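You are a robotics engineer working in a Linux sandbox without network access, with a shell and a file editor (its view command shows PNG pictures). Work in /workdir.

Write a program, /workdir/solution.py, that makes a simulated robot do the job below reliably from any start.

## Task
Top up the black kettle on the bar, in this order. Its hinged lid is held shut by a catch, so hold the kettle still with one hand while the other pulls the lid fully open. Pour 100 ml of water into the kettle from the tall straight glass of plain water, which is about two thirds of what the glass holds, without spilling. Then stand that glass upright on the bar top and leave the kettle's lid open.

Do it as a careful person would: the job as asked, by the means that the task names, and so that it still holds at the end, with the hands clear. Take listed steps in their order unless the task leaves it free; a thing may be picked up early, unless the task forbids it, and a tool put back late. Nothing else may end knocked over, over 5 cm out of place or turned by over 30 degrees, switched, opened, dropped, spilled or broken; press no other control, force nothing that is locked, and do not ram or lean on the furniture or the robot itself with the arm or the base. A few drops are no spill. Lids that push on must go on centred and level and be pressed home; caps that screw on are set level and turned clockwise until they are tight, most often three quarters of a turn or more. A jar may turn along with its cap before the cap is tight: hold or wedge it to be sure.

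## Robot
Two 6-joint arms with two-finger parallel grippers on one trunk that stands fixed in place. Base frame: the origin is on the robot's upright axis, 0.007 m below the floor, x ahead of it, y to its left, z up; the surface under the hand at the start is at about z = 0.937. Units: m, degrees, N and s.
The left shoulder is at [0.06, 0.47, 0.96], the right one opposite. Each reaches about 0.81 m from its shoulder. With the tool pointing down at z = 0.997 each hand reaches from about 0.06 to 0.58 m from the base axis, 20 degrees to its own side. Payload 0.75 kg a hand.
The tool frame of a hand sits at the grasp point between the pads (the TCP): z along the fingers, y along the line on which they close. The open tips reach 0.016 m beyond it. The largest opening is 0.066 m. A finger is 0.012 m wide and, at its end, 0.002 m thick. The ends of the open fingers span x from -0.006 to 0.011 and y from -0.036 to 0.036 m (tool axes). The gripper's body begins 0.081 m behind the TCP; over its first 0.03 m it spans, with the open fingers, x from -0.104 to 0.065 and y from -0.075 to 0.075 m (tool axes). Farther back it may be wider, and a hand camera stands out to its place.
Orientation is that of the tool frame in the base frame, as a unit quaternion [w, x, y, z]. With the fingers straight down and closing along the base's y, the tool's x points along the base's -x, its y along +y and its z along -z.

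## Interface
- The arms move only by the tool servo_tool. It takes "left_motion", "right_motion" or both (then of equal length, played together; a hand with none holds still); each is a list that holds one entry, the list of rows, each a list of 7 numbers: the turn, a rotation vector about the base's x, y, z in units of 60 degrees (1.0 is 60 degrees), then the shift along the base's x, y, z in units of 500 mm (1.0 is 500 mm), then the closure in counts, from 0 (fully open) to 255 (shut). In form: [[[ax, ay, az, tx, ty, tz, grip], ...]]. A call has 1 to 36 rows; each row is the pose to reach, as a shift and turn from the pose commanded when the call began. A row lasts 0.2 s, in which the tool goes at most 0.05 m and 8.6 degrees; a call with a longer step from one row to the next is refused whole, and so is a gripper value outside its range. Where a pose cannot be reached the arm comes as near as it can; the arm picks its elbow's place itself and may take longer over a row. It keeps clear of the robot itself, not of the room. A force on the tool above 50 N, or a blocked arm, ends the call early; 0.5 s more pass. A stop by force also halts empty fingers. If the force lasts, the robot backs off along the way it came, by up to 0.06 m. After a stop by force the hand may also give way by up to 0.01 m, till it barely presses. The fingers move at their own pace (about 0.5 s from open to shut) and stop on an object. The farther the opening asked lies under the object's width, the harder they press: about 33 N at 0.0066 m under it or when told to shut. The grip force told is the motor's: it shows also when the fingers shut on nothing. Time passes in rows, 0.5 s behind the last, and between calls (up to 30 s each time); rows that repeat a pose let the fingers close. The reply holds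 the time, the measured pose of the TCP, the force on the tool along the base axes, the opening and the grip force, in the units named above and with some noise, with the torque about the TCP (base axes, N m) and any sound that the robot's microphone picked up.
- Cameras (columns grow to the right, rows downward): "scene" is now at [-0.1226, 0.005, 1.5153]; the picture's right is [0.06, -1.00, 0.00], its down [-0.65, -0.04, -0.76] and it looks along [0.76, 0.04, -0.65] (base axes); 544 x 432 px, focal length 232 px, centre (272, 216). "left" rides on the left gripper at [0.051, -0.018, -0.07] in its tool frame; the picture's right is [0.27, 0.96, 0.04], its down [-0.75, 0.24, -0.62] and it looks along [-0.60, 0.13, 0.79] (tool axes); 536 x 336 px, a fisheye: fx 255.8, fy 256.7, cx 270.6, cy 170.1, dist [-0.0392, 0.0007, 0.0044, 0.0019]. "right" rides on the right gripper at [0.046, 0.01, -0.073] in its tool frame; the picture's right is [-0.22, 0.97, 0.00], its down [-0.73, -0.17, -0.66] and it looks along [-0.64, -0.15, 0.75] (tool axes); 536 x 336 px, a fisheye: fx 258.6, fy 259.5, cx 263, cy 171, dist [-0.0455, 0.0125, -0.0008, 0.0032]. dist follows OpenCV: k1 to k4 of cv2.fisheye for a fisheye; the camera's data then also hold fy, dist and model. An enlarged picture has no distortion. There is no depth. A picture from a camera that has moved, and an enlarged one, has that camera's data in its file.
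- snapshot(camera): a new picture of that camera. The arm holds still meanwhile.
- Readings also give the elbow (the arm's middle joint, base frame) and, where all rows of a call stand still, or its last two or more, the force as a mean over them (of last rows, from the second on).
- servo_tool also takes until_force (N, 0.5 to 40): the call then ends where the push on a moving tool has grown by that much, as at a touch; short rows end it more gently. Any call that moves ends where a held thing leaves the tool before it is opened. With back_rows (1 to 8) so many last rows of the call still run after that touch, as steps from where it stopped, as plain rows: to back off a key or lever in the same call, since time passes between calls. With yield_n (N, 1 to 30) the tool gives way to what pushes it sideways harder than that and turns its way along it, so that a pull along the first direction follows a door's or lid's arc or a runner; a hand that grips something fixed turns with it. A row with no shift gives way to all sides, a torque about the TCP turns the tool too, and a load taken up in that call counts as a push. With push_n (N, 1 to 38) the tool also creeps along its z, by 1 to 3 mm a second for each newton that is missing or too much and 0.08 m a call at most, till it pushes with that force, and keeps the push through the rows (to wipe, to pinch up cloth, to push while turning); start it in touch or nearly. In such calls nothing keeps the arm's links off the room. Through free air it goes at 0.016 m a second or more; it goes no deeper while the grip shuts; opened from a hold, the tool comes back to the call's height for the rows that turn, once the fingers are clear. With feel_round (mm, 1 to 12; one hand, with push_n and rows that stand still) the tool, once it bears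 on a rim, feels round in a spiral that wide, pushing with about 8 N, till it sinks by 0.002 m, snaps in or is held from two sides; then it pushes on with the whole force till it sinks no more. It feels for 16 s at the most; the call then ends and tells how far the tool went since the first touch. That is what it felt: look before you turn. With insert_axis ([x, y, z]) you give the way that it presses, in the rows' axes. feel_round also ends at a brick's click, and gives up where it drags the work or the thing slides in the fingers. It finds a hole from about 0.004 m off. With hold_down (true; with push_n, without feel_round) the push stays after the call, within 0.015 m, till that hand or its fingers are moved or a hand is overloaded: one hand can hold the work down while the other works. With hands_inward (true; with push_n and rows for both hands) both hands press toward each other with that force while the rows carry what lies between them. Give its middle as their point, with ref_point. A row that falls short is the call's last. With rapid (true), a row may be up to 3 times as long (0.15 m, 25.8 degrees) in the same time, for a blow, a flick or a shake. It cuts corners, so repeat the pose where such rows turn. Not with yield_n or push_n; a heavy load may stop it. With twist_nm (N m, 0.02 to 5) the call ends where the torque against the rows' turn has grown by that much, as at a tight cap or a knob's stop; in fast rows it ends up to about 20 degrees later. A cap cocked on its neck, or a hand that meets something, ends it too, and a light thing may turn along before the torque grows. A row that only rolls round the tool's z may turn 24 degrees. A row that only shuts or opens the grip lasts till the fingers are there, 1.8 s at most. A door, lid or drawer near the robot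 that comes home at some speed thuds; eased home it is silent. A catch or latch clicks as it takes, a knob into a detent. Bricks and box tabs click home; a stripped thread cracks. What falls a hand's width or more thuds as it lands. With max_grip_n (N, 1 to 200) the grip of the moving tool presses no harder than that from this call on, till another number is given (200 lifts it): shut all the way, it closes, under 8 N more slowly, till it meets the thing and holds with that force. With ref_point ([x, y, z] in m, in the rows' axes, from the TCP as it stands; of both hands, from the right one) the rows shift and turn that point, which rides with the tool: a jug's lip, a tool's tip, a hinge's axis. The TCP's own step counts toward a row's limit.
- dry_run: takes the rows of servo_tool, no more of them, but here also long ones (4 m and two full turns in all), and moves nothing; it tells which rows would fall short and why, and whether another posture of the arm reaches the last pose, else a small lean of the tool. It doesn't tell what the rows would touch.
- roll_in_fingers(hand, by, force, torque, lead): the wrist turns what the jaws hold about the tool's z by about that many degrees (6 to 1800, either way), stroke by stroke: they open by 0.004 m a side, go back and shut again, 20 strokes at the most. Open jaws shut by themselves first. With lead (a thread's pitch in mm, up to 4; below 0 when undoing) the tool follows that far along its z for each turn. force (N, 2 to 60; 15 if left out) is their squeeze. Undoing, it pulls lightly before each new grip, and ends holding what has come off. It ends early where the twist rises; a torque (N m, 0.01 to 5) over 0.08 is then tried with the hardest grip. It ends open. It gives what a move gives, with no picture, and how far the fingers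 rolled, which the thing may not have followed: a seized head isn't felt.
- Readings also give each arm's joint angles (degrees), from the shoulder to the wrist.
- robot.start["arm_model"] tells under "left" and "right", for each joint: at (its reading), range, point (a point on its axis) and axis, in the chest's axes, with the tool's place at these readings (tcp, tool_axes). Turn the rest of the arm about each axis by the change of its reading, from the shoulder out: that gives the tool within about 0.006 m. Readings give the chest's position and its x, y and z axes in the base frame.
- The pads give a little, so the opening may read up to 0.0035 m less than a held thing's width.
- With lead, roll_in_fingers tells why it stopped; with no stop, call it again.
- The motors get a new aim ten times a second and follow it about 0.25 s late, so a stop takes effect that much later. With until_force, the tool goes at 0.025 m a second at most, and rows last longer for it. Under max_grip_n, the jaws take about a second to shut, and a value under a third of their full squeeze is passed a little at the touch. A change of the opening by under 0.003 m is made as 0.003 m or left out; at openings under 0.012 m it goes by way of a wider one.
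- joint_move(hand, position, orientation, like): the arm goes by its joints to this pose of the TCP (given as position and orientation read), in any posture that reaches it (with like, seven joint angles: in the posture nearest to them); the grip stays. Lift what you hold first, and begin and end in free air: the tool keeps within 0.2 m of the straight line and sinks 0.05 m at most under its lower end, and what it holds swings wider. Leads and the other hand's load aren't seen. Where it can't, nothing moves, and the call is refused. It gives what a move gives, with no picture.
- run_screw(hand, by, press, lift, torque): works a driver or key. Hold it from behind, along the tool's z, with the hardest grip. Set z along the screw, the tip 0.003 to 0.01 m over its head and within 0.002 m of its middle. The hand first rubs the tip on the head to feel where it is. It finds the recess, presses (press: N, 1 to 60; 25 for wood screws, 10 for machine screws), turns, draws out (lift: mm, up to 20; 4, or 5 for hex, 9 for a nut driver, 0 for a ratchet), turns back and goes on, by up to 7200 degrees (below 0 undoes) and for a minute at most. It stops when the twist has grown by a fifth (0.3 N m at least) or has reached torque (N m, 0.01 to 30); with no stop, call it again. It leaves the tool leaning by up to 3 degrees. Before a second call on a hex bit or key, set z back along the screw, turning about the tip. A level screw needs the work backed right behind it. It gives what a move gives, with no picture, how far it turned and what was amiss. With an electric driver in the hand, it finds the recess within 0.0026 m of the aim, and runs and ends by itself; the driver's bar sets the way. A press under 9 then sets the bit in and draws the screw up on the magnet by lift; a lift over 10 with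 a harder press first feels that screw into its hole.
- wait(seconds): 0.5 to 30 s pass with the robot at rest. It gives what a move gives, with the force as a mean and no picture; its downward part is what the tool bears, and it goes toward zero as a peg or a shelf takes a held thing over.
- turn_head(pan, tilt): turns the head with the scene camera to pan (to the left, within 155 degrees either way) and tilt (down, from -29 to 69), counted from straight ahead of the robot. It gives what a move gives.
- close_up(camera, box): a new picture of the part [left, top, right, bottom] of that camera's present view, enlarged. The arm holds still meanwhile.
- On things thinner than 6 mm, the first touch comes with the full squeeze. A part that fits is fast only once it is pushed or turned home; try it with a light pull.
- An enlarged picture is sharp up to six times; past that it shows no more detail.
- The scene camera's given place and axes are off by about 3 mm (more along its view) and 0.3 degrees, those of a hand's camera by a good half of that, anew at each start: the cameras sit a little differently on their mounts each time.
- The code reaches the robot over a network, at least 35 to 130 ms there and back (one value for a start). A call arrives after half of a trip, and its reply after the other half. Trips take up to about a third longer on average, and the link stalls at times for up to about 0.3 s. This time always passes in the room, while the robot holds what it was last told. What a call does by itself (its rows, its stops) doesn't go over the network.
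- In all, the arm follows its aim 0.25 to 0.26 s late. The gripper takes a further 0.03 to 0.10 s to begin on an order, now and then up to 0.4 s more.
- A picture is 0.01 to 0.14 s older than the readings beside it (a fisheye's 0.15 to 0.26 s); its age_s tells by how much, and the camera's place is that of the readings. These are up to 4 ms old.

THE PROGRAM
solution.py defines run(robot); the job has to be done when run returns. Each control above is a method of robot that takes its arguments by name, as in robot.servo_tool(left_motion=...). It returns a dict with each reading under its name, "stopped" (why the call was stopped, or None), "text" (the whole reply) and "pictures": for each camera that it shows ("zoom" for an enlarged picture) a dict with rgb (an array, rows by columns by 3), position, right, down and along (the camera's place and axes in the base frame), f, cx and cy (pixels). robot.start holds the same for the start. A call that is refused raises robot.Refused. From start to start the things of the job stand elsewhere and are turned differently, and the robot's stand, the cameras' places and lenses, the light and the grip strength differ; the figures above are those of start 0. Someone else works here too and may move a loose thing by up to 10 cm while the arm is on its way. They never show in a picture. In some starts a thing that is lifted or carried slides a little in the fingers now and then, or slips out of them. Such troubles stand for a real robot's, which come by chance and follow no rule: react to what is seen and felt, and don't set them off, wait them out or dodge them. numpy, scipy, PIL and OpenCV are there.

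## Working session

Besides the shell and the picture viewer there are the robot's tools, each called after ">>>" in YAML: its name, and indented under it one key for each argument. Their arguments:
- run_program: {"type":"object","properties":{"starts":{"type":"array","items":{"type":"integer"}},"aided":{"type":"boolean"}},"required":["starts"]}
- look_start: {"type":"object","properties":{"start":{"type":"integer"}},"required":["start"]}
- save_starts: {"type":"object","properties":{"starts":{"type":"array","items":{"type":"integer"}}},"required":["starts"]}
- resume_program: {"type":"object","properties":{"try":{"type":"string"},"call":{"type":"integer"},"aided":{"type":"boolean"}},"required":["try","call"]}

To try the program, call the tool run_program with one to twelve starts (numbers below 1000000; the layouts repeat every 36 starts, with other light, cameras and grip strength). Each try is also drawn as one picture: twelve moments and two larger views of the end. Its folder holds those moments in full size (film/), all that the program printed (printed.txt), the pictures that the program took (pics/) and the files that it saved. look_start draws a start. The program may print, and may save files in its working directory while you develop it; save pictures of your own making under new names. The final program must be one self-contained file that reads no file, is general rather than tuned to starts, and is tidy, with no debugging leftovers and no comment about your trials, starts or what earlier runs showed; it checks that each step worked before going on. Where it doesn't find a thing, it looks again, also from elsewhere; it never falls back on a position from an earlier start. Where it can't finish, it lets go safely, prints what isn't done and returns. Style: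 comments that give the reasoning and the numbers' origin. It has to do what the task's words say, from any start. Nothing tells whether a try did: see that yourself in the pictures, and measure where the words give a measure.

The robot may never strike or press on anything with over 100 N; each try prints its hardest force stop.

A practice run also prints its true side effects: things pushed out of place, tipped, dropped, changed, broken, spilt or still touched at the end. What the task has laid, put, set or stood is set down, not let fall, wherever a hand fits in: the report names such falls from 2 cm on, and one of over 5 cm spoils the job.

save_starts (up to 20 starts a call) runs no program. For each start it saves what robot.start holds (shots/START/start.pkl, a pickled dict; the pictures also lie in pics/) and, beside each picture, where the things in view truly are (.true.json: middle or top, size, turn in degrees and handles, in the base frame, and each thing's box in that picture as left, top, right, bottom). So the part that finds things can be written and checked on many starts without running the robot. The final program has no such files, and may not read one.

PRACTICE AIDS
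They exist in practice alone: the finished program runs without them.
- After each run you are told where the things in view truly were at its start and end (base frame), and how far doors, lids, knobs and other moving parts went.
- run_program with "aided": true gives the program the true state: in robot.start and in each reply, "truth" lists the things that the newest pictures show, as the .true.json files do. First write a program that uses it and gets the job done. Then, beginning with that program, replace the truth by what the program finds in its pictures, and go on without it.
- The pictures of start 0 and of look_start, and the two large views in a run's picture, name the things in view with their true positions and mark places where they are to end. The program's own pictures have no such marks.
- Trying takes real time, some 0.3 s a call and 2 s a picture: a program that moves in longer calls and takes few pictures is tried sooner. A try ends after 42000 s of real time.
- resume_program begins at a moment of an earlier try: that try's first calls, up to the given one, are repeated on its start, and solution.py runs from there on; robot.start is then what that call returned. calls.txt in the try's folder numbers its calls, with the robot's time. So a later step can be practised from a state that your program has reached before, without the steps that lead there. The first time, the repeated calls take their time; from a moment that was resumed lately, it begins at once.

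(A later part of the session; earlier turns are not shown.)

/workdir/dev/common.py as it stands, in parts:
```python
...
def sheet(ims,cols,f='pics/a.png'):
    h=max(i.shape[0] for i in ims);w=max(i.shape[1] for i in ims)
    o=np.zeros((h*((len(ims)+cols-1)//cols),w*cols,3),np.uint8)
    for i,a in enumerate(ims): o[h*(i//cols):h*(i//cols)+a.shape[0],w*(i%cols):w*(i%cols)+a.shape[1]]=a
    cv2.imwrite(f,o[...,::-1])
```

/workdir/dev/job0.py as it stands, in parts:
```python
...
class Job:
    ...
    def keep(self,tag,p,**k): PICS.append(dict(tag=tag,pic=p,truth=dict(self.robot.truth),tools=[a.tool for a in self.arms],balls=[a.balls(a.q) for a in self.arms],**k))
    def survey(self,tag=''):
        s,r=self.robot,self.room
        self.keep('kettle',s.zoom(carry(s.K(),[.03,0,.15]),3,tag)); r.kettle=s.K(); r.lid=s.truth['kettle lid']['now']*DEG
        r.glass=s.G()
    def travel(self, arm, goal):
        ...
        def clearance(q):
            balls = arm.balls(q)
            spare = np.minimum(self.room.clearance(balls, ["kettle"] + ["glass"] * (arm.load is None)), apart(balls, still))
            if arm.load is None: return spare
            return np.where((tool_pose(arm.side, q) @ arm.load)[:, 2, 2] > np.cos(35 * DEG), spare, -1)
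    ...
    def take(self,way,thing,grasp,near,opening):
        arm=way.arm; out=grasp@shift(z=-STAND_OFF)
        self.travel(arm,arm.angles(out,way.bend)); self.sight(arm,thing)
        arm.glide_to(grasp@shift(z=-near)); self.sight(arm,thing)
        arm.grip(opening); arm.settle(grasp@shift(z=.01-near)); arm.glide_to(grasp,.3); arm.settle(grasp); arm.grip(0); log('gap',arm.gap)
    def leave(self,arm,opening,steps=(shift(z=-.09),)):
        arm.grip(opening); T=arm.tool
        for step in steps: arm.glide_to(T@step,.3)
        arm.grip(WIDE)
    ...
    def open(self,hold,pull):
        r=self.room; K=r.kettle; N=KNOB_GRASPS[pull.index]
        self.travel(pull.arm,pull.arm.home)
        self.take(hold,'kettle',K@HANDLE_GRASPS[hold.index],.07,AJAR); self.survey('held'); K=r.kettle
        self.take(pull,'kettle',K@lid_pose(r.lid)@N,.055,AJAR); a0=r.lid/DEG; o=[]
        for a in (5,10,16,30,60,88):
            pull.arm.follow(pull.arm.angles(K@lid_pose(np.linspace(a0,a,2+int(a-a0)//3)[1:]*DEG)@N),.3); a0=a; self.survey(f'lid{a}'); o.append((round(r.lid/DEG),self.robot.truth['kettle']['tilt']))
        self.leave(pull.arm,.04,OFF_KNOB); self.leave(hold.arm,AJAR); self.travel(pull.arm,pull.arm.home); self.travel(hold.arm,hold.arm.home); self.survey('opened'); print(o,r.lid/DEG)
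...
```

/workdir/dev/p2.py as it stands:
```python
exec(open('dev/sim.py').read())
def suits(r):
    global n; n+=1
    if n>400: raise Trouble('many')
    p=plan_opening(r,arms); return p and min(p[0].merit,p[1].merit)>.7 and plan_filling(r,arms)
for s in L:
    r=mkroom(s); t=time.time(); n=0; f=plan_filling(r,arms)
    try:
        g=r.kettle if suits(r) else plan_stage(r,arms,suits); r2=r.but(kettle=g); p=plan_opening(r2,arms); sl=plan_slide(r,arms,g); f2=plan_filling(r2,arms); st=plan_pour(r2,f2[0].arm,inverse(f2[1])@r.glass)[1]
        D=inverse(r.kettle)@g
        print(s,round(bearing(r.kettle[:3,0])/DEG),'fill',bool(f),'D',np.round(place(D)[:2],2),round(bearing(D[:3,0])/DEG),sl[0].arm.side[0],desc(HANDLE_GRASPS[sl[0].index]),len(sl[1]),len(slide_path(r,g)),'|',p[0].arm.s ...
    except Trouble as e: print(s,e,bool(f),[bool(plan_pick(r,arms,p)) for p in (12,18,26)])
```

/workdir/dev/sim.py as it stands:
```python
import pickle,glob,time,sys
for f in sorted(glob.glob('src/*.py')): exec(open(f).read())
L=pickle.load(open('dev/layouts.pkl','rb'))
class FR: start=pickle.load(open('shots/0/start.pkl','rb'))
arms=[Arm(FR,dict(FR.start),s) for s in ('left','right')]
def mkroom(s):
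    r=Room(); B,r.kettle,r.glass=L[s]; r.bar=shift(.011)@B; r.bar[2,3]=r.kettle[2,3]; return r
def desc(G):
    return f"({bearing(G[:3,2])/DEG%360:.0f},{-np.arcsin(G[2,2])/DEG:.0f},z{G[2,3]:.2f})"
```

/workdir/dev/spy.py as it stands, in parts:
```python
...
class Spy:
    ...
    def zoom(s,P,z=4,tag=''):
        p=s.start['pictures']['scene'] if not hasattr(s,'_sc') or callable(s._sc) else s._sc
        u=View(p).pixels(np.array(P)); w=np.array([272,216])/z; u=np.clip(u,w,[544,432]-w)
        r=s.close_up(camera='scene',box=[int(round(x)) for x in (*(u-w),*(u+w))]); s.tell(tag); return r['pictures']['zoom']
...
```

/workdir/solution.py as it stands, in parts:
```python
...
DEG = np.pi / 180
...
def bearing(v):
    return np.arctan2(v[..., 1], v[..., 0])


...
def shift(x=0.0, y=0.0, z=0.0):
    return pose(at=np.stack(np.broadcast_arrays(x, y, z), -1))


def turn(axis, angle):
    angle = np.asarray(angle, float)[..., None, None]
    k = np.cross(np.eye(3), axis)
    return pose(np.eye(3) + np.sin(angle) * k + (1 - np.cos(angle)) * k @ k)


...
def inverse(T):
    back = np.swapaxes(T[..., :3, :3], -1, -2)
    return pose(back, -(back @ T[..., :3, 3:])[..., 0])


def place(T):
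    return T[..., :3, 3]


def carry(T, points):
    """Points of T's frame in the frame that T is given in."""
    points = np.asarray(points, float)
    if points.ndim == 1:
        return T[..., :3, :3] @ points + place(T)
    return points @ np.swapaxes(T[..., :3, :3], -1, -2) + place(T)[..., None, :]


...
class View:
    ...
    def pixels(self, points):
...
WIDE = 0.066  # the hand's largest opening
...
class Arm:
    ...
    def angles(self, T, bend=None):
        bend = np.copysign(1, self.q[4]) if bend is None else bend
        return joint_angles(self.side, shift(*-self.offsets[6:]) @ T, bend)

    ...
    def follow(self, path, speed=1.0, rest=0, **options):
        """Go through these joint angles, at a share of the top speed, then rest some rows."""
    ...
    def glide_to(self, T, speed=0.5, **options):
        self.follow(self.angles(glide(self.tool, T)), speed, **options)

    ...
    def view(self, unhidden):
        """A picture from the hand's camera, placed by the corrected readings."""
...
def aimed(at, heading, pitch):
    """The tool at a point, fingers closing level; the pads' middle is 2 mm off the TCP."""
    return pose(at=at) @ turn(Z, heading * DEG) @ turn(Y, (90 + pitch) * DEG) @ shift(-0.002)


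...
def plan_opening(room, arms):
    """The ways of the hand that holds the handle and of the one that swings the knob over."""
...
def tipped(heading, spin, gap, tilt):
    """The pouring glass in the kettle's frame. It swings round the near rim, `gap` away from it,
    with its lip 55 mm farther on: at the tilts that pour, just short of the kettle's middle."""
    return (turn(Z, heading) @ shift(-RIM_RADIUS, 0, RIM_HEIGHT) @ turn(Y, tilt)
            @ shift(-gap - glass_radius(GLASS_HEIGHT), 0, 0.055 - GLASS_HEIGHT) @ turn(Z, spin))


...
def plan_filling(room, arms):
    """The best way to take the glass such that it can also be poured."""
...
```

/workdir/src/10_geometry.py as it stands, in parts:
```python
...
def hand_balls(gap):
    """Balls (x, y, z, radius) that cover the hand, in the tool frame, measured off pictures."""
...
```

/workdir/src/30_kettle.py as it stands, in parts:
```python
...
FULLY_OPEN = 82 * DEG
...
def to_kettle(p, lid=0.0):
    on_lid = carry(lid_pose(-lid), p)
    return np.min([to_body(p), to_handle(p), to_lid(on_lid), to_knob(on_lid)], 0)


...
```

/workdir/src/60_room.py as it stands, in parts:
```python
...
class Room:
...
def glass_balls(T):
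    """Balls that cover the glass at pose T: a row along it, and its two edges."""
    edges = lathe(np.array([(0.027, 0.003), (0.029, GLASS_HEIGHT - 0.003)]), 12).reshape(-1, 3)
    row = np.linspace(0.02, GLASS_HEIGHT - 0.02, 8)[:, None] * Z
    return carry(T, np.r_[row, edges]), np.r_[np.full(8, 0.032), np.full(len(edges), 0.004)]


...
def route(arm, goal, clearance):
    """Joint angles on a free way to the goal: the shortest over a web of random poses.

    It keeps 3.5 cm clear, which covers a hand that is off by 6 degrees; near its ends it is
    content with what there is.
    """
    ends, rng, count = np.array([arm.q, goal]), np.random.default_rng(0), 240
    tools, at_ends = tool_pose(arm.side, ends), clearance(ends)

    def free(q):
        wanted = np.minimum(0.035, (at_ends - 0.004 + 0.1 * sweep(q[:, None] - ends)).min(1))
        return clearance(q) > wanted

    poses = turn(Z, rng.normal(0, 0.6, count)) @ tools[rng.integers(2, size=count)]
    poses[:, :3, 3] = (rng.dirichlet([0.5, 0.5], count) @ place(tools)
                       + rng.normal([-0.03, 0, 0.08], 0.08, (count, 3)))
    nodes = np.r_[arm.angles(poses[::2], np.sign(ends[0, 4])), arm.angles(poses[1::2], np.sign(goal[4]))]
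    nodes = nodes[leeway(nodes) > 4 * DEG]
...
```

>>> run_program:
  starts: [9,26]
  aided: true

```text
start 9: the program ran to its end; ended at 91 s after 48 calls; force stops 0; side effects: kettle was pushed out of place; picture: runs/011_start9/film.png
truly, at the start (base frame, m): kettle middle [0.565, -0.237, 1.037], turned -130.0 degrees; kettle lid middle [0.583, -0.215, 1.138], turned to -0.0 degrees (shut 0.0, open 82.0); tall glass middle [0.732, 0.147, 1.014], turned -176.0 degrees; bar top top [0.722, -0.037, 0.939], turned -83.0 degrees; kettle switch middle [0.475, -0.193, 0.961], turned to -0.0 degrees (shut 0.0, open 14.0)
truly, at the end (base frame, m): kettle middle [0.455, -0.078, 1.037], turned 172.0 degrees; kettle lid middle [0.483, -0.082, 1.138], turned to -0.0 degrees (shut 0.0, open 82.0); tall glass middle [0.732, 0.147, 1.014], turned -176.0 degrees; kettle switch middle [0.445, 0.021, 0.961], turned to 0.0 degrees (shut 0.0, open 14.0); top left bar cupboard drawer middle [0.56, 0.246, 0.786], slid to 0.0 (shut 0.0, open 0.455)
truly, parts that move: kettle lid turns from 0 (shut) to 82 (open) degrees: -0 at the start, -0 to -0 on the way, -0 at the end; kettle switch turns from 0 (shut) to 14 (open) degrees: -0 at the start, -0 to -0 on the way, 0 at the end; right bar cupboard drawer slides from 0 (shut) to 455 (open) mm: 0 at the start, 0 to 0 on the way, 0 at the end; top left bar cupboard drawer slides from 0 (shut) to 455 (open) mm: 0 at the start, 0 to 0 on the way, 0 at the end
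slide (180,12,z0.09) [-41 -170 -15] err [14 47 -23]
slide (180,12,z0.09) [-1 -50 -15] err [1 13 -5]
TROUBLE the left arm stopped: out of reach

start 26: the program ran to its end; ended at 321 s after 181 calls; force stops 0; side effects: none; picture: runs/011_start26/film.png
truly, at the start (base frame, m): kettle middle [0.483, -0.011, 1.024], turned -45.0 degrees; kettle lid middle [0.464, 0.01, 1.124], turned to -0.0 degrees (shut 0.0, open 82.0); tall glass middle [0.534, 0.445, 1.001], turned 166.0 degrees; bar top top [0.659, 0.157, 0.926], turned -91.0 degrees; light switch rocker middle [0.513, -0.6, 1.289], turned to 7.0 degrees (shut -7.0, open 7.0); kettle switch middle [0.432, -0.096, 0.948], turned to -0.0 degrees (shut 0.0, open 14.0)
truly, at the end (base frame, m): kettle middle [0.484, -0.014, 1.024], turned -44.0 degrees; kettle lid middle [0.5, -0.029, 1.182], turned to 81.9 degrees (shut 0.0, open 82.0); tall glass middle [0.53, 0.447, 1.001], turned 166.0 degrees; bar top top [0.659, 0.157, 0.926], turned -91.0 degrees; kettle switch middle [0.435, -0.101, 0.948], turned to 0.0 degrees (shut 0.0, open 14.0); hip flask cap middle [0.748, -0.291, 1.018], turned -52.0 degrees; round hip flask middle [0.748, -0.291, 0.973], turned -52.0 degrees; right bar cupboard drawer middle [0.528, -0.14, 0.773], slid to 0.0 (shut 0.0, open 0.455); green bottle cap middle [0.737, -0.349, 1.019], turned -104.0 degrees; green-capped bottle middle [0.737, -0.349, 0.972], turned -104.0 degrees; gift box lid middle [0.848, -0.248, 1.048], turned to -0.0 degrees (shut 0.0, open 170.0); cream gift box middle [0.849, -0.25, 0.987], turned -50.0 degrees; playing card box middle [0.866, -0.168, 0.971], turned -61.0 degrees; julep strainer middle [0.87, -0.049, 0.937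], turned -103.0 degrees; sample bottle cap middle [0.803, -0.389, 1.034], turned -91.0 degrees; sample bottle middle [0.803, -0.389, 0.981], turned -91.0 degrees
truly, parts that move: kettle lid turns from 0 (shut) to 82 (open) degrees: -0 at the start, -0 to 82 on the way, 81.9 at the end; light switch rocker turns from -7 (shut) to 7 (open) degrees: 7 at the start, 7 to 7 on the way, 7 at the end; kettle switch turns from 0 (shut) to 14 (open) degrees: -0 at the start, -0 to -0 on the way, 0 at the end; gift box lid turns from 0 (shut) to 170 (open) degrees: -0 at the start, -0 to -0 on the way, -0 at the end; right bar cupboard drawer slides from 0 (shut) to 455 (open) mm: 0 at the start, 0 to 0 on the way, 0 at the end; top left bar cupboard drawer slides from 0 (shut) to 455 (open) mm: 0 at the start, 0 to 0 on the way, 0 at the end; second left bar cupboard drawer slides from 0 (shut) to 455 (open) mm: 0 at the start, 0 to 0 on the way, 0 at the end; atomiser button slides from 0 (shut) to 4 (open) mm: -0 at the start, -0 to -0 on the way, -0 at the end
slide (120,12,z0.09) [-30 -39 -75] err [1 -5 1]
[(5, 0), (10, 0), (15, 0), (30, 0), (59, 0), (82, 0)] 82.0
slide (140,12,z0.09) [-28 47 72] err [3 -2 1]
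```

```bash
cd /workdir
tail -4 runs/011_start9/log.txt | cut -c1-330; grep -A100 -m1 'look left glass' runs/011_start26/log.txt | grep -v '^  #' | sed 's/K \[.*lid//' | head -32; python3 - <<'E'
exec(open('dev/common.py').read())
P=pickle.load(open('runs/011_start26/pics.pkl','rb'))
print([p['tag'] for p in P if 'G' in p])
Q=[p for p in P if 'G' in p]
sheet([Q[i]['pic']['rgb'] for i in (0,2,4,6,10,12,16,20,3,13,17)],4)
E
```

```text
  #45 r t79.0 [0.279 -0.044 1.054] F [0 3 -8] gap 0.0661 0.1  
TRUTH left K [0.455, -0.078, 1.037] 172.0 0 lid -0.0 G [0.732, 0.147, 1.014] 0
  #47 l t88.0 [0.416 0.208 1.097] F [-6 10 -2] gap 0.0661 0.0  
  #48 l t90.8 [0.365 0.073 1.080] F [-5 16 -2] gap 0.0661 0.0  {'left hand out of reach, approached as far as the arm can': 'row 11 (row 11: the arm would meet the other arm; short by 0.005 m and 1.0 degrees)'}
look left glass 0.5 [4.7 -2.0 5.8] [0.2 -0.1 0.0 -0.4 -0.7 -1.1] [-3.9 2.3 -1.5]
look left glass 0.57 [-2.4 -0.4 -1.7] [0.1 -0.2 0.0 -0.4 -0.7 -1.1] [-1.8 2.6 -0.2]
gap 0.0542
TRUTH gripped  82.0 G [0.534, 0.446, 1.001] 0
  exp [0.535 0.445 1.001] 0.2
TRUTH lifted  82.0 G [0.531, 0.445, 1.047] 0
  exp [0.532 0.444 1.048] 0.6
TRUTH t20  82.0 G [0.513, 0.078, 1.12] 19
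  exp [0.512 0.076 1.117] 20.2
TRUTH t55  82.0 G [0.5, 0.07, 1.166] 54
  exp [0.499 0.068 1.163] 55.1
TRUTH t68  82.0 G [0.492, 0.064, 1.177] 67
  exp [0.491 0.062 1.174] 68.2
TRUTH t72  82.0 G [0.49, 0.062, 1.179] 71
  exp [0.489 0.060 1.177] 71.9
TRUTH t76  82.0 G [0.486, 0.06, 1.18] 75
  exp [0.485 0.058 1.178] 76.0
TRUTH t20  82.0 G [0.514, 0.077, 1.131] 19
  exp [0.513 0.074 1.127] 19.8
TRUTH over  82.0 G [0.53, 0.446, 1.047] 0
  exp [0.531 0.444 1.048] 0.7
TRUTH down  82.0 G [0.53, 0.447, 1.001] 0
  exp [0.531 0.446 1.001] 0.2
TRUTH end  82.0 G [0.53, 0.447, 1.001] 0
look right kettle 0.8 [2.8 0.3 -5.4] [-0.7 -0.3 -0.2 2.3 0.0 1.9] [-2.0 -4.3 0.4]
look right kettle 0.82 [1.0 -0.0 1.0] [-0.7 -0.3 -0.2 2.3 0.0 1.9] [-1.7 -3.5 -0.4]
gap 0.0164
TRUTH held  81.8 G [0.53, 0.447, 1.001] 0
TRUTH slid  81.9 G [0.53, 0.447, 1.001] 0
TRUTH left  81.9 G [0.53, 0.447, 1.001] 0
['gripped', 'grippedh', 'lifted', 'liftedh', 't20', 't20h', 't55', 't55h', 't68', 't68h', 't72', 't72h', 't76', 't76h', 't20', 't20h', 'over', 'overh', 'down', 'downh', 'end']
```

View /workdir/pics/a.png

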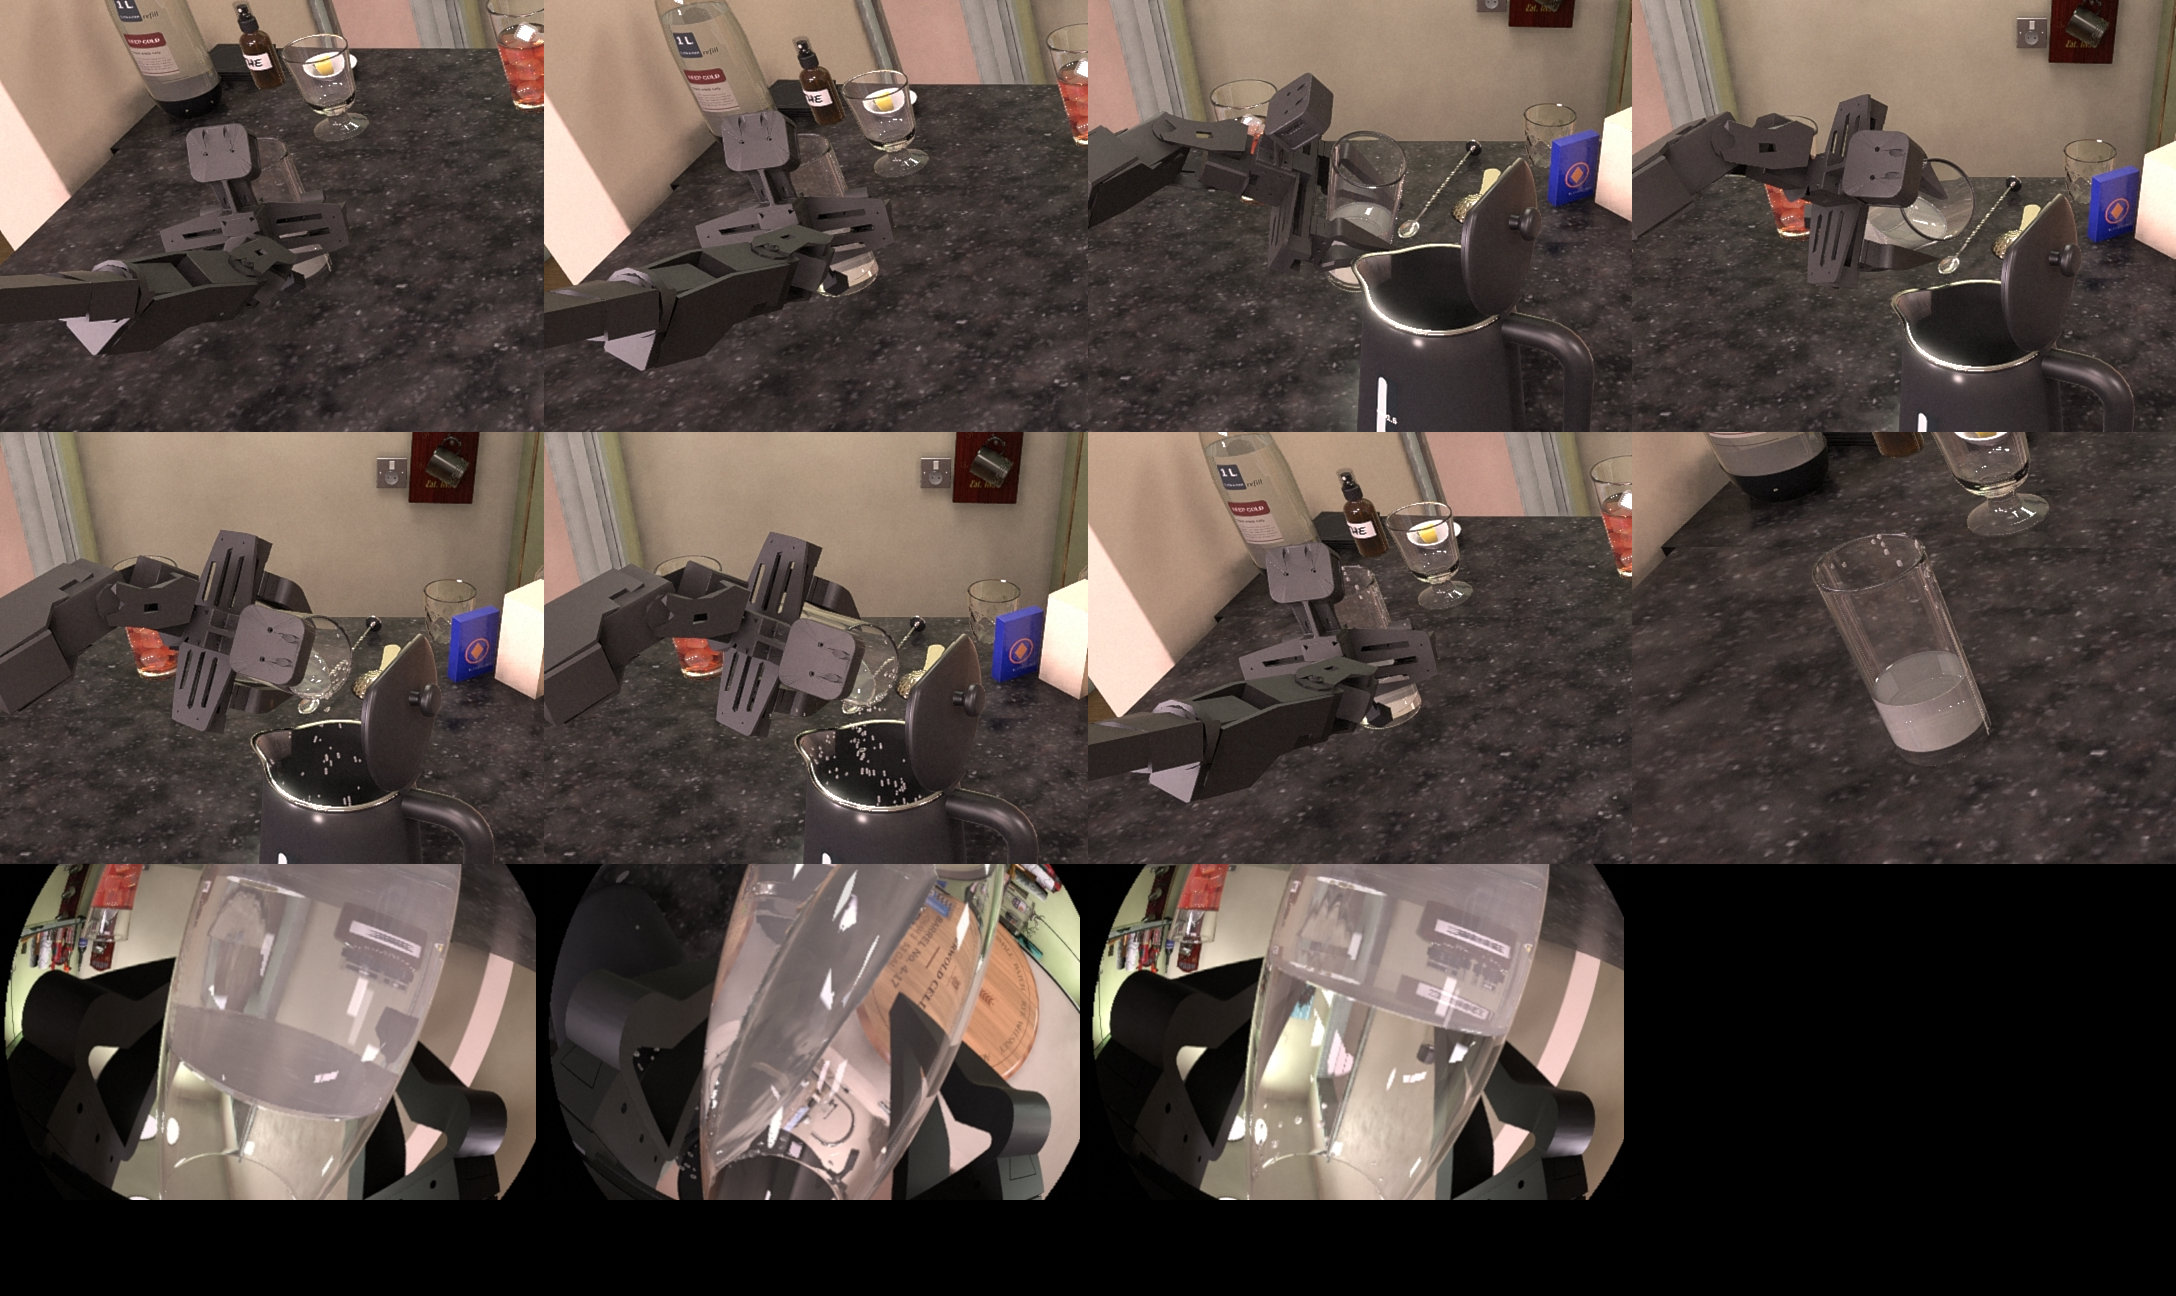

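```bash
cd /workdir && python3 - <<'E'
exec(open('dev/common.py').read())
P=pickle.load(open('runs/011_start26/pics.pkl','rb'))
Q=[p for p in P if 'G' in p]
up=lambda a:cv2.resize(a,None,fx=2,fy=2,interpolation=cv2.INTER_CUBIC)
sheet([up(Q[i]['pic']['rgb'][100:432,180:450]) for i in (8,10,12)]+[up(Q[i]['pic']['rgb'][:,140:470]) for i in (3,9,17)],3)
E
```

```text
(no output)
```

View /workdir/pics/a.png

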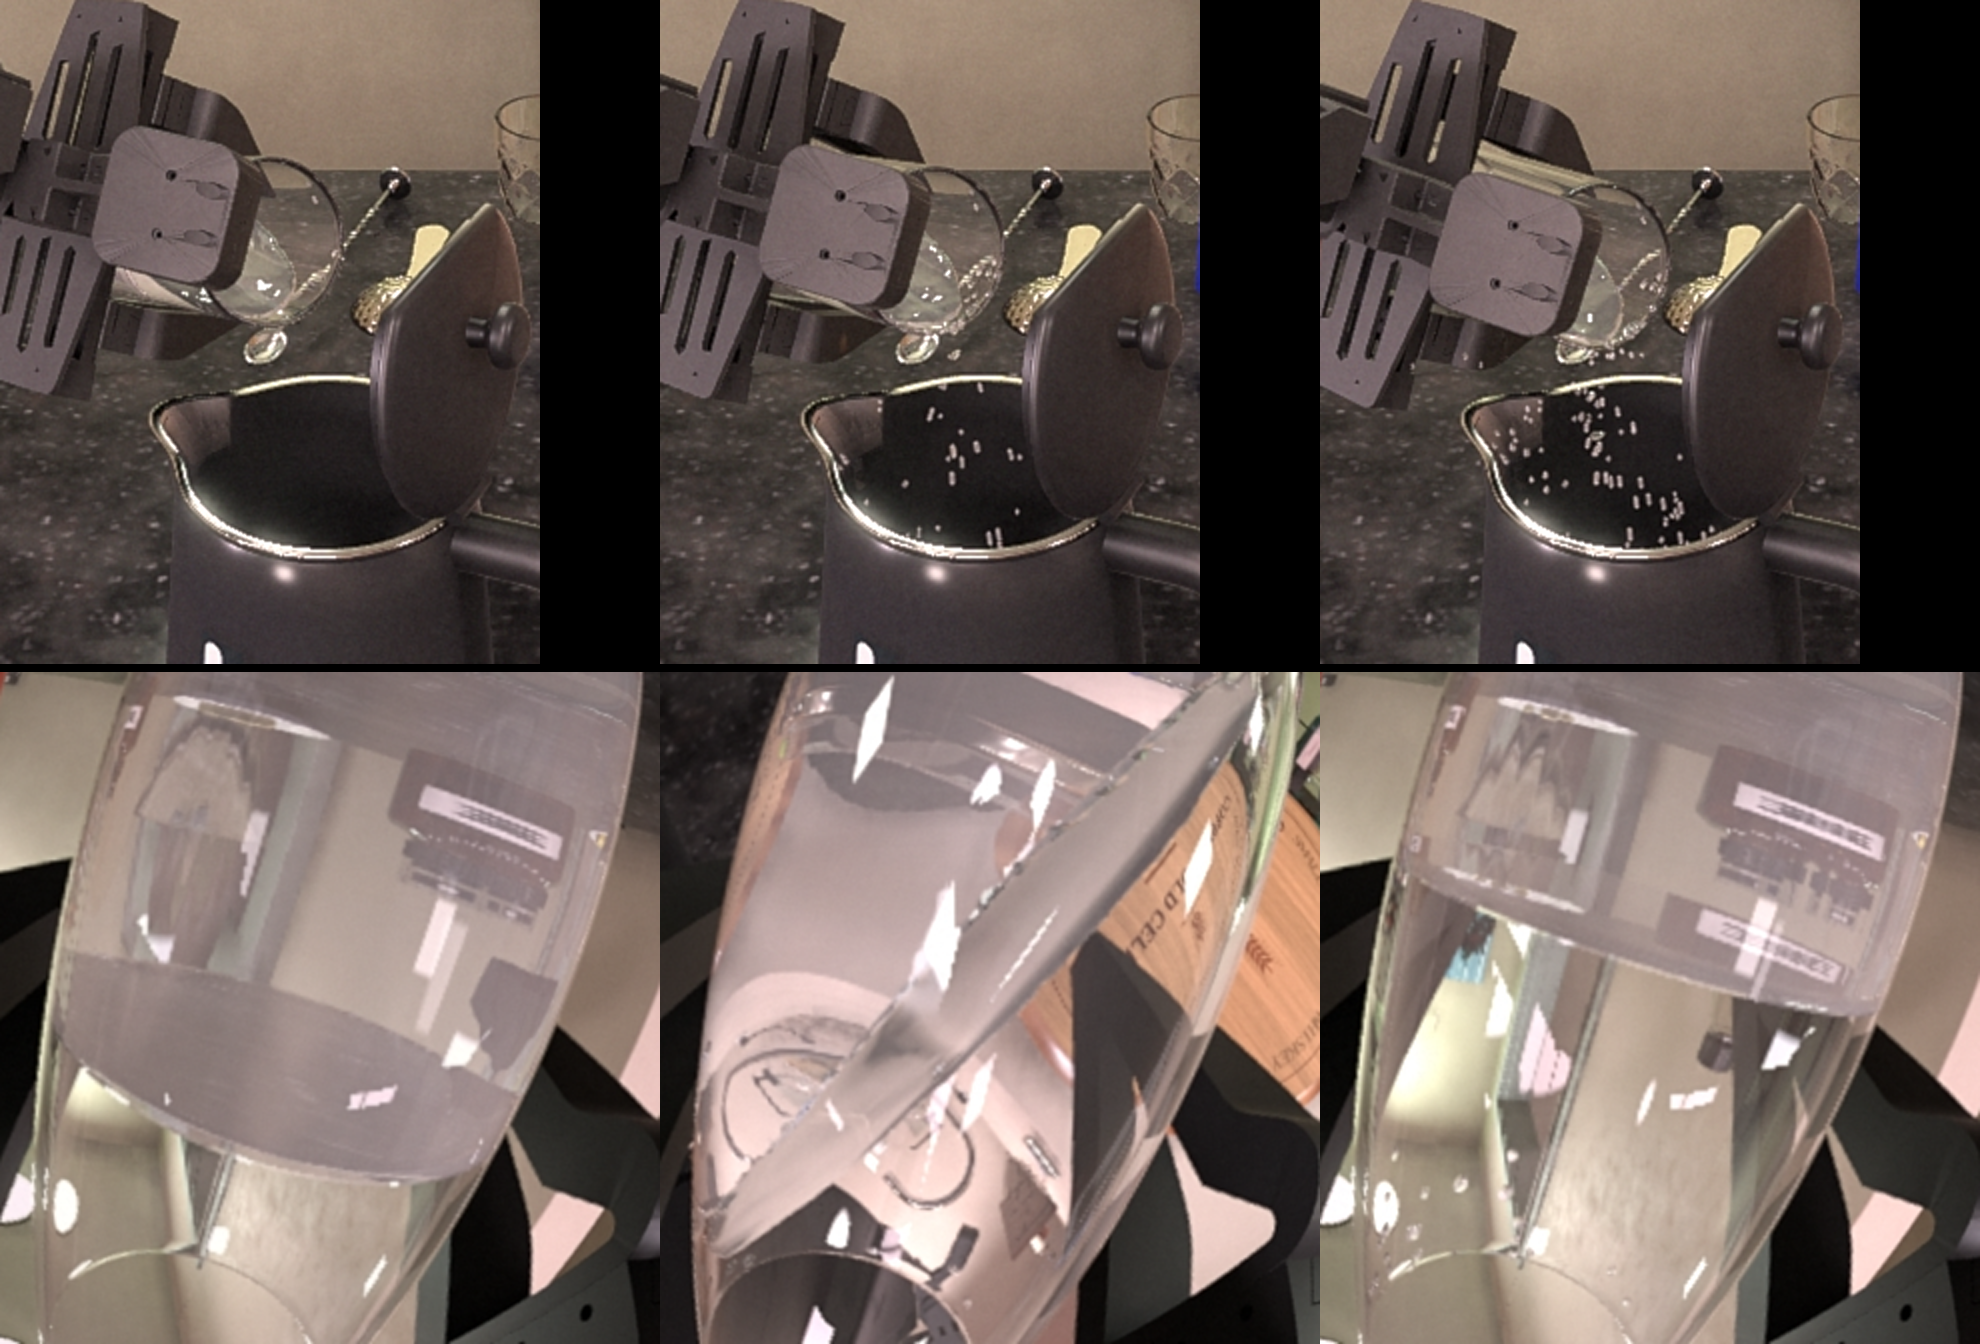

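```bash
cd /workdir && ls runs/011_start26/film; python3 - <<'E'
exec(open('dev/common.py').read())
P=pickle.load(open('runs/011_start26/pics.pkl','rb'))
up=lambda a:cv2.resize(a,None,fx=1.5,fy=1.5,interpolation=cv2.INTER_CUBIC)
print([p['tag'] for p in P[-6:]])
sheet([up(P[i]['pic']['rgb']) for i in (0,-1)],2)
E
```

```text
00_0s.png
01_23s.png
02_49s.png
03_71s.png
04_93s.png
05_110s.png
06_141s.png
07_167s.png
08_199s.png
09_233s.png
10_281s.png
11_321s.png
['end', 'hkettle', 'hkettle', 'kettle', 'kettle', 'kettle']
```

View /workdir/pics/a.png

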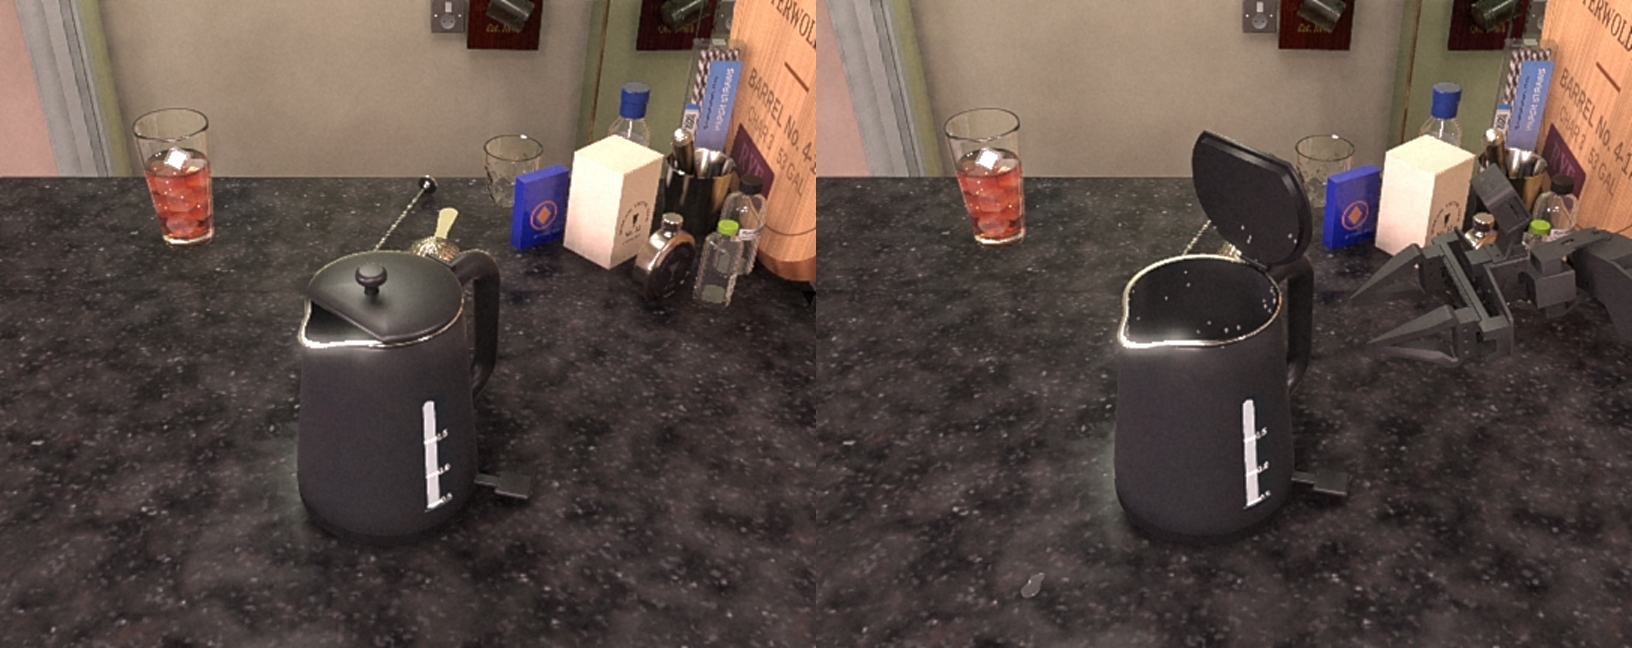

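```bash
cd /workdir && python3 - <<'E'
s=open('src/60_room.py').read()
s=s.replace("    def free(q):\n        wanted = np.minimum(0.035, (at_ends - 0.004","    at_ends[1] = max(at_ends[1], 0.004)\n\n    def free(q):\n        wanted = np.minimum(0.035, (at_ends - 0.004").replace("clearance(ends)\n\n    at_ends","clearance(ends)\n    at_ends")
open('src/60_room.py','w').write(s)
E
cat > dev/t6.py <<'E'

def main(s):
    j=Job(s); r=j.room; b=s.truth['bar top']; r.bar=shift(*b['top'])@turn(Z,(b['yaw']+90)*DEG); j.survey()
    j.open(*plan_opening(r,j.arms)); way,grasp,pour=plan_filling(r,j.arms); arm=way.arm; R=j.arms[1]
    j.keep('g0',s.zoom(carry(r.glass,.075*Z),6,'g0'),G=r.glass)
    j.take(way,'glass',grasp,.08,WIDE); arm.load=inverse(grasp)@r.glass
    arm.glide_to(shift(z=.05)@grasp,.3)
    j.travel(R,R.angles(aimed(place(r.kettle)+[-.02,-.13,.22],90,40),1))
    style=(20*DEG-bearing(r.kettle[:3,0]),-90*DEG-bearing(arm.load[2,:3]),.042); at=lambda t:r.kettle@tipped(*style,np.array(t)*DEG)@inverse(arm.load)
    j.travel(arm,arm.angles(at(20),1)); t0=20
    v=R.view(lambda p,e:True); u=v.pixels(place(r.kettle)+[-.02,0,.235]); box=[int(x) for x in (*(u-[130,82]),*(u+[130,82]))]; box=[max(0,box[0]),max(0,box[1]),min(536,box[2]),min(336,box[3])]
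    for t in (62,68,72,76,80):
        arm.follow(arm.angles(at(np.linspace(t0,t,2+abs(t-t0)//5)[1:])),.7); t0=t
        for i in range(4):
            j.keep(f't{t}',s.close_up(camera='right',box=box)['pictures']['zoom'])
            if i: s.wait(seconds=.5*i)
    arm.follow(arm.angles(at(np.linspace(80,20,20))),.5)
    j.travel(arm,arm.angles(shift(z=.05)@grasp,way.bend)); arm.glide_to(grasp,.2); arm.load=None; j.leave(arm,WIDE); j.travel(arm,arm.home); j.keep('end',s.zoom(carry(r.glass,.075*Z),6,'end'),G=r.glass); j.travel(R,R.home); j.survey()
E
cat src/*.py dev/spy.py dev/job0.py dev/t6.py > solution.py
```

```text
(no output)
```

>>> run_program:
  starts: [3]
  aided: true

```text
start 3: the program crashed; ended at 109 s after 58 calls; force stops 0; side effects: none; picture: runs/012_start3/film.png
truly, at the start (base frame, m): kettle middle [0.379, -0.086, 1.027], turned -152.0 degrees; kettle lid middle [0.404, -0.073, 1.128], turned to -0.0 degrees (shut 0.0, open 82.0); tall glass middle [0.609, 0.307, 1.005], turned 136.0 degrees; bar top top [0.635, 0.004, 0.93], turned -94.0 degrees; green bottle cap middle [0.678, -0.528, 1.023], turned -120.0 degrees; hip flask cap middle [0.686, -0.428, 1.022], turned -113.0 degrees; green-capped bottle middle [0.678, -0.528, 0.976], turned -120.0 degrees; round hip flask middle [0.686, -0.428, 0.977], turned -113.0 degrees
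truly, at the end (base frame, m): kettle middle [0.378, -0.085, 1.027], turned -153.0 degrees; kettle lid middle [0.359, -0.096, 1.186], turned to 82.0 degrees (shut 0.0, open 82.0); tall glass middle [0.609, 0.307, 1.005], turned 136.0 degrees; bar top top [0.635, 0.004, 0.93], turned -94.0 degrees; light switch rocker middle [0.453, -0.746, 1.292], turned to 7.0 degrees (shut -7.0, open 7.0); green bottle cap middle [0.678, -0.528, 1.023], turned -120.0 degrees; hip flask cap middle [0.686, -0.428, 1.022], turned -113.0 degrees; green-capped bottle middle [0.678, -0.528, 0.976], turned -120.0 degrees; round hip flask middle [0.686, -0.428, 0.977], turned -113.0 degrees
truly, parts that move: kettle lid turns from 0 (shut) to 82 (open) degrees: -0 at the start, -0 to 82 on the way, 82 at the end; right bar cupboard drawer slides from 0 (shut) to 455 (open) mm: 0 at the start, 0 to 0 on the way, 0 at the end; kettle switch turns from 0 (shut) to 14 (open) degrees: -0 at the start, -0 to -0 on the way, 0 at the end; top left bar cupboard drawer slides from 0 (shut) to 455 (open) mm: 0 at the start, 0 to 0 on the way, 0 at the end; light switch rocker turns from -7 (shut) to 7 (open) degrees: 7 at the start, 7 to 7 on the way, 7 at the end
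[(2, 0), (8, 0), (13, 0), (28, 0), (58, 0), (82, 1)] 82.0
Traceback (most recent call last):
  File "solution.py", line 1066, in run
    try: main(s)
         ~~~~^^^
  File "solution.py", line 1072, in main
    j.open(*plan_opening(r,j.arms)); way,grasp,pour=plan_filling(r,j.arms); arm=way.arm; R=j.arms[1]
                                     ^^^^^^^^^^^^^^
TypeError: cannot unpack non-iterable NoneType object
```

```bash
cd /workdir && ls src
cat > dev/p3.py <<'E'
exec(open('dev/sim.py').read())
b=hand_balls(.056); hs=np.arange(-180,180,15)
print(' '*22,' '.join(f'{h:4d}' for h in hs))
for pitch,h0 in ((6,.084),(12,.078),(18,.072),(26,.064)):
  load=inverse(aimed(h0*Z,0,pitch)@shift(z=.022))
  for across in (-110,-90,-70):
   for gap,aside in ((.03,0),(.042,0),(.042,-.012)):
    G=turn(Z,hs*DEG)[:,None]@shift(0,aside)@tipped(0,across*DEG,gap,np.linspace(30,84,5)*DEG)
    c,r=glass_balls(G); d=np.minimum((to_kettle(c,FULLY_OPEN)-r).min((1,2)),(to_kettle(carry(G@inverse(load),b[:,:3]),FULLY_OPEN)-b[:,3]).min((1,2)))
    print(f'{pitch:3d}{across:5d} {gap:.3f} {aside:6.3f} ',' '.join(f'{x*1e3:4.0f}' if x>0 else '   .' for x in d))
E
python3 dev/p3.py
```

```text
10_geometry.py
20_vision.py
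30_kettle.py
40_glass.py
50_arm.py
60_room.py
70_plans.py
                       -180 -165 -150 -135 -120 -105  -90  -75  -60  -45  -30  -15    0   15   30   45   60   75   90  105  120  135  150  165
  6 -110 0.030  0.000     .    .    .    .    .    .    .    .    .    .    .    .    .    .    .    .    .    .    .    .    .    .    .    .
  6 -110 0.042  0.000     .    .    .    .    .    .    .    .    .    .    .    .    .    .    .    .    .    .    .    .    .    .    .    .
  6 -110 0.042 -0.012     .    .    .    .    .    .    .    .    .    .    .    .    .    .    .    .    .    .    .    .    .    .    .    .
  6  -90 0.030  0.000     .    .    .    .    .    .    .    .    .    .    .    .    2    .    0    .    .    5    5    .    .    .    .    .
  6  -90 0.042  0.000     .    .    .    .    .    .    .    .    .    .    .    .    7   11   10    4    5   13   13    .    .    .    .    .
  6  -90 0.042 -0.012     .    .    .    .    .    .    .    .    .    .    .    .    .    5    4    .    3    5    2    .    .    .    .    .
  6  -70 0.030  0.000     .    .    .    .    .    .    .    .    .    .    .    .    6    9   13   15   15   15   14    0    .    .    .    .
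  6  -70 0.042  0.000     .    .    .    .    .    .    .    .    .    .    .    .   12   20   24   27   26   19   13    .    .    .    .    .
  6  -70 0.042 -0.012     .    .    .    .    .    .    .    .    .    .    .    .    4   18   27   25   15    8    1    .    .    .    .    .
 12 -110 0.030  0.000     .    .    .    .    .    .    .    .    .    .    .    .    .    .    .    .    .    .    .    .    .    .    .    .
 12 -110 0.042  0.000     .    .    .    .    .    .    .    .    .    .    .    .    .    .    .    .    .    .    .    .    .    .    .    .
 12 -110 0.042 -0.012     .    .    .    .    .    .    .    .    .    .    .    .    .    .    .    .    .    .    .    .    .    .    .    .
 12  -90 0.030  0.000     .    .    .    .    .    .    .    .    .    .    .    .    .    1    .    .    .    5    5    .    .    .    .    .
 12  -90 0.042  0.000     .    .    .    .    .    .    .    .    .    .    .    .    .   11   10    3    3   11   11    .    .    .    .    .
 12  -90 0.042 -0.012     .    .    .    .    .    .    .    .    .    .    .    .    .    3    3    .    3    3    2    .    .    .    .    .
 12  -70 0.030  0.000     .    .    .    .    .    .    .    .    .    .    .    .    .    7   11   15   15   15   14    0    .    .    .    .
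 12  -70 0.042  0.000     .    .    .    .    .    .    .    .    .    .    .    .    2   18   23   27   26   19   13    .    .    .    .    .
 12  -70 0.042 -0.012     .    .    .    .    .    .    .    .    .    .    .    .    .   11   26   25   15    8    1    .    .    .    .    .
 18 -110 0.030  0.000     .    .    .    .    .    .    .    .    .    .    .    .    .    .    .    .    .    .    .    .    .    .    .    .
 18 -110 0.042  0.000     .    .    .    .    .    .    .    .    .    .    .    .    .    .    .    .    .    .    .    .    .    .    .    .
 18 -110 0.042 -0.012     .    .    .    .    .    .    .    .    .    .    .    .    .    .    .    .    .    .    .    .    .    .    .    .
 18  -90 0.030  0.000     .    .    .    .    .    .    .    .    .    .    .    .    .    .    .    .    .    5    5    .    .    .    .    .
 18  -90 0.042  0.000     .    .    .    .    .    .    .    .    .    .    .    .    .    9    9    1    2    9    9    .    .    .    .    .
 18  -90 0.042 -0.012     .    .    .    .    .    .    .    .    .    .    .    .    .    2    2    .    2    2    2    .    .    .    .    .
 18  -70 0.030  0.000     .    .    .    .    .    .    .    .    .    .    .    .    .    5   10   16   16   16   14    0    .    .    .    .
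 18  -70 0.042  0.000     .    .    .    .    .    .    .    .    .    .    .    .    .   10   22   27   26   19   13    .    .    .    .    .
 18  -70 0.042 -0.012     .    .    .    .    .    .    .    .    .    .    .    .    .    4   17   25   15    8    1    .    .    .    .    .
 26 -110 0.030  0.000     .    .    .    .    .    .    .    .    .    .    .    .    .    .    .    .    .    .    .    .    .    .    .    .
 26 -110 0.042  0.000     .    .    .    .    .    .    .    .    .    .    .    .    .    .    .    .    .    .    .    .    .    .    .    .
 26 -110 0.042 -0.012     .    .    .    .    .    .    .    .    .    .    .    .    .    .    .    .    .    .    .    .    .    .    .    .
 26  -90 0.030  0.000     .    .    .    .    .    .    .    .    .    .    .    .    .    .    .    .    .    1    1    .    .    .    .    .
 26  -90 0.042  0.000     .    .    .    .    .    .    .    .    .    .    .    .    .    4    5    .    2    5    5    .    .    .    .    .
 26  -90 0.042 -0.012     .    .    .    .    .    .    .    .    .    .    .    .    .    .    .    .    .    .    .    .    .    .    .    .
 26  -70 0.030  0.000     .    .    .    .    .    .    .    .    .    .    .    .    .    3   11   17   16   17   14    0    .    .    .    .
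 26  -70 0.042  0.000     .    .    .    .    .    .    .    .    .    .    .    .    .    3   15   27   26   19   13    .    .    .    .    .
 26  -70 0.042 -0.012     .    .    .    .    .    .    .    .    .    .    .    .    .    0    9   19   15    8    1    .    .    .    .    .
```

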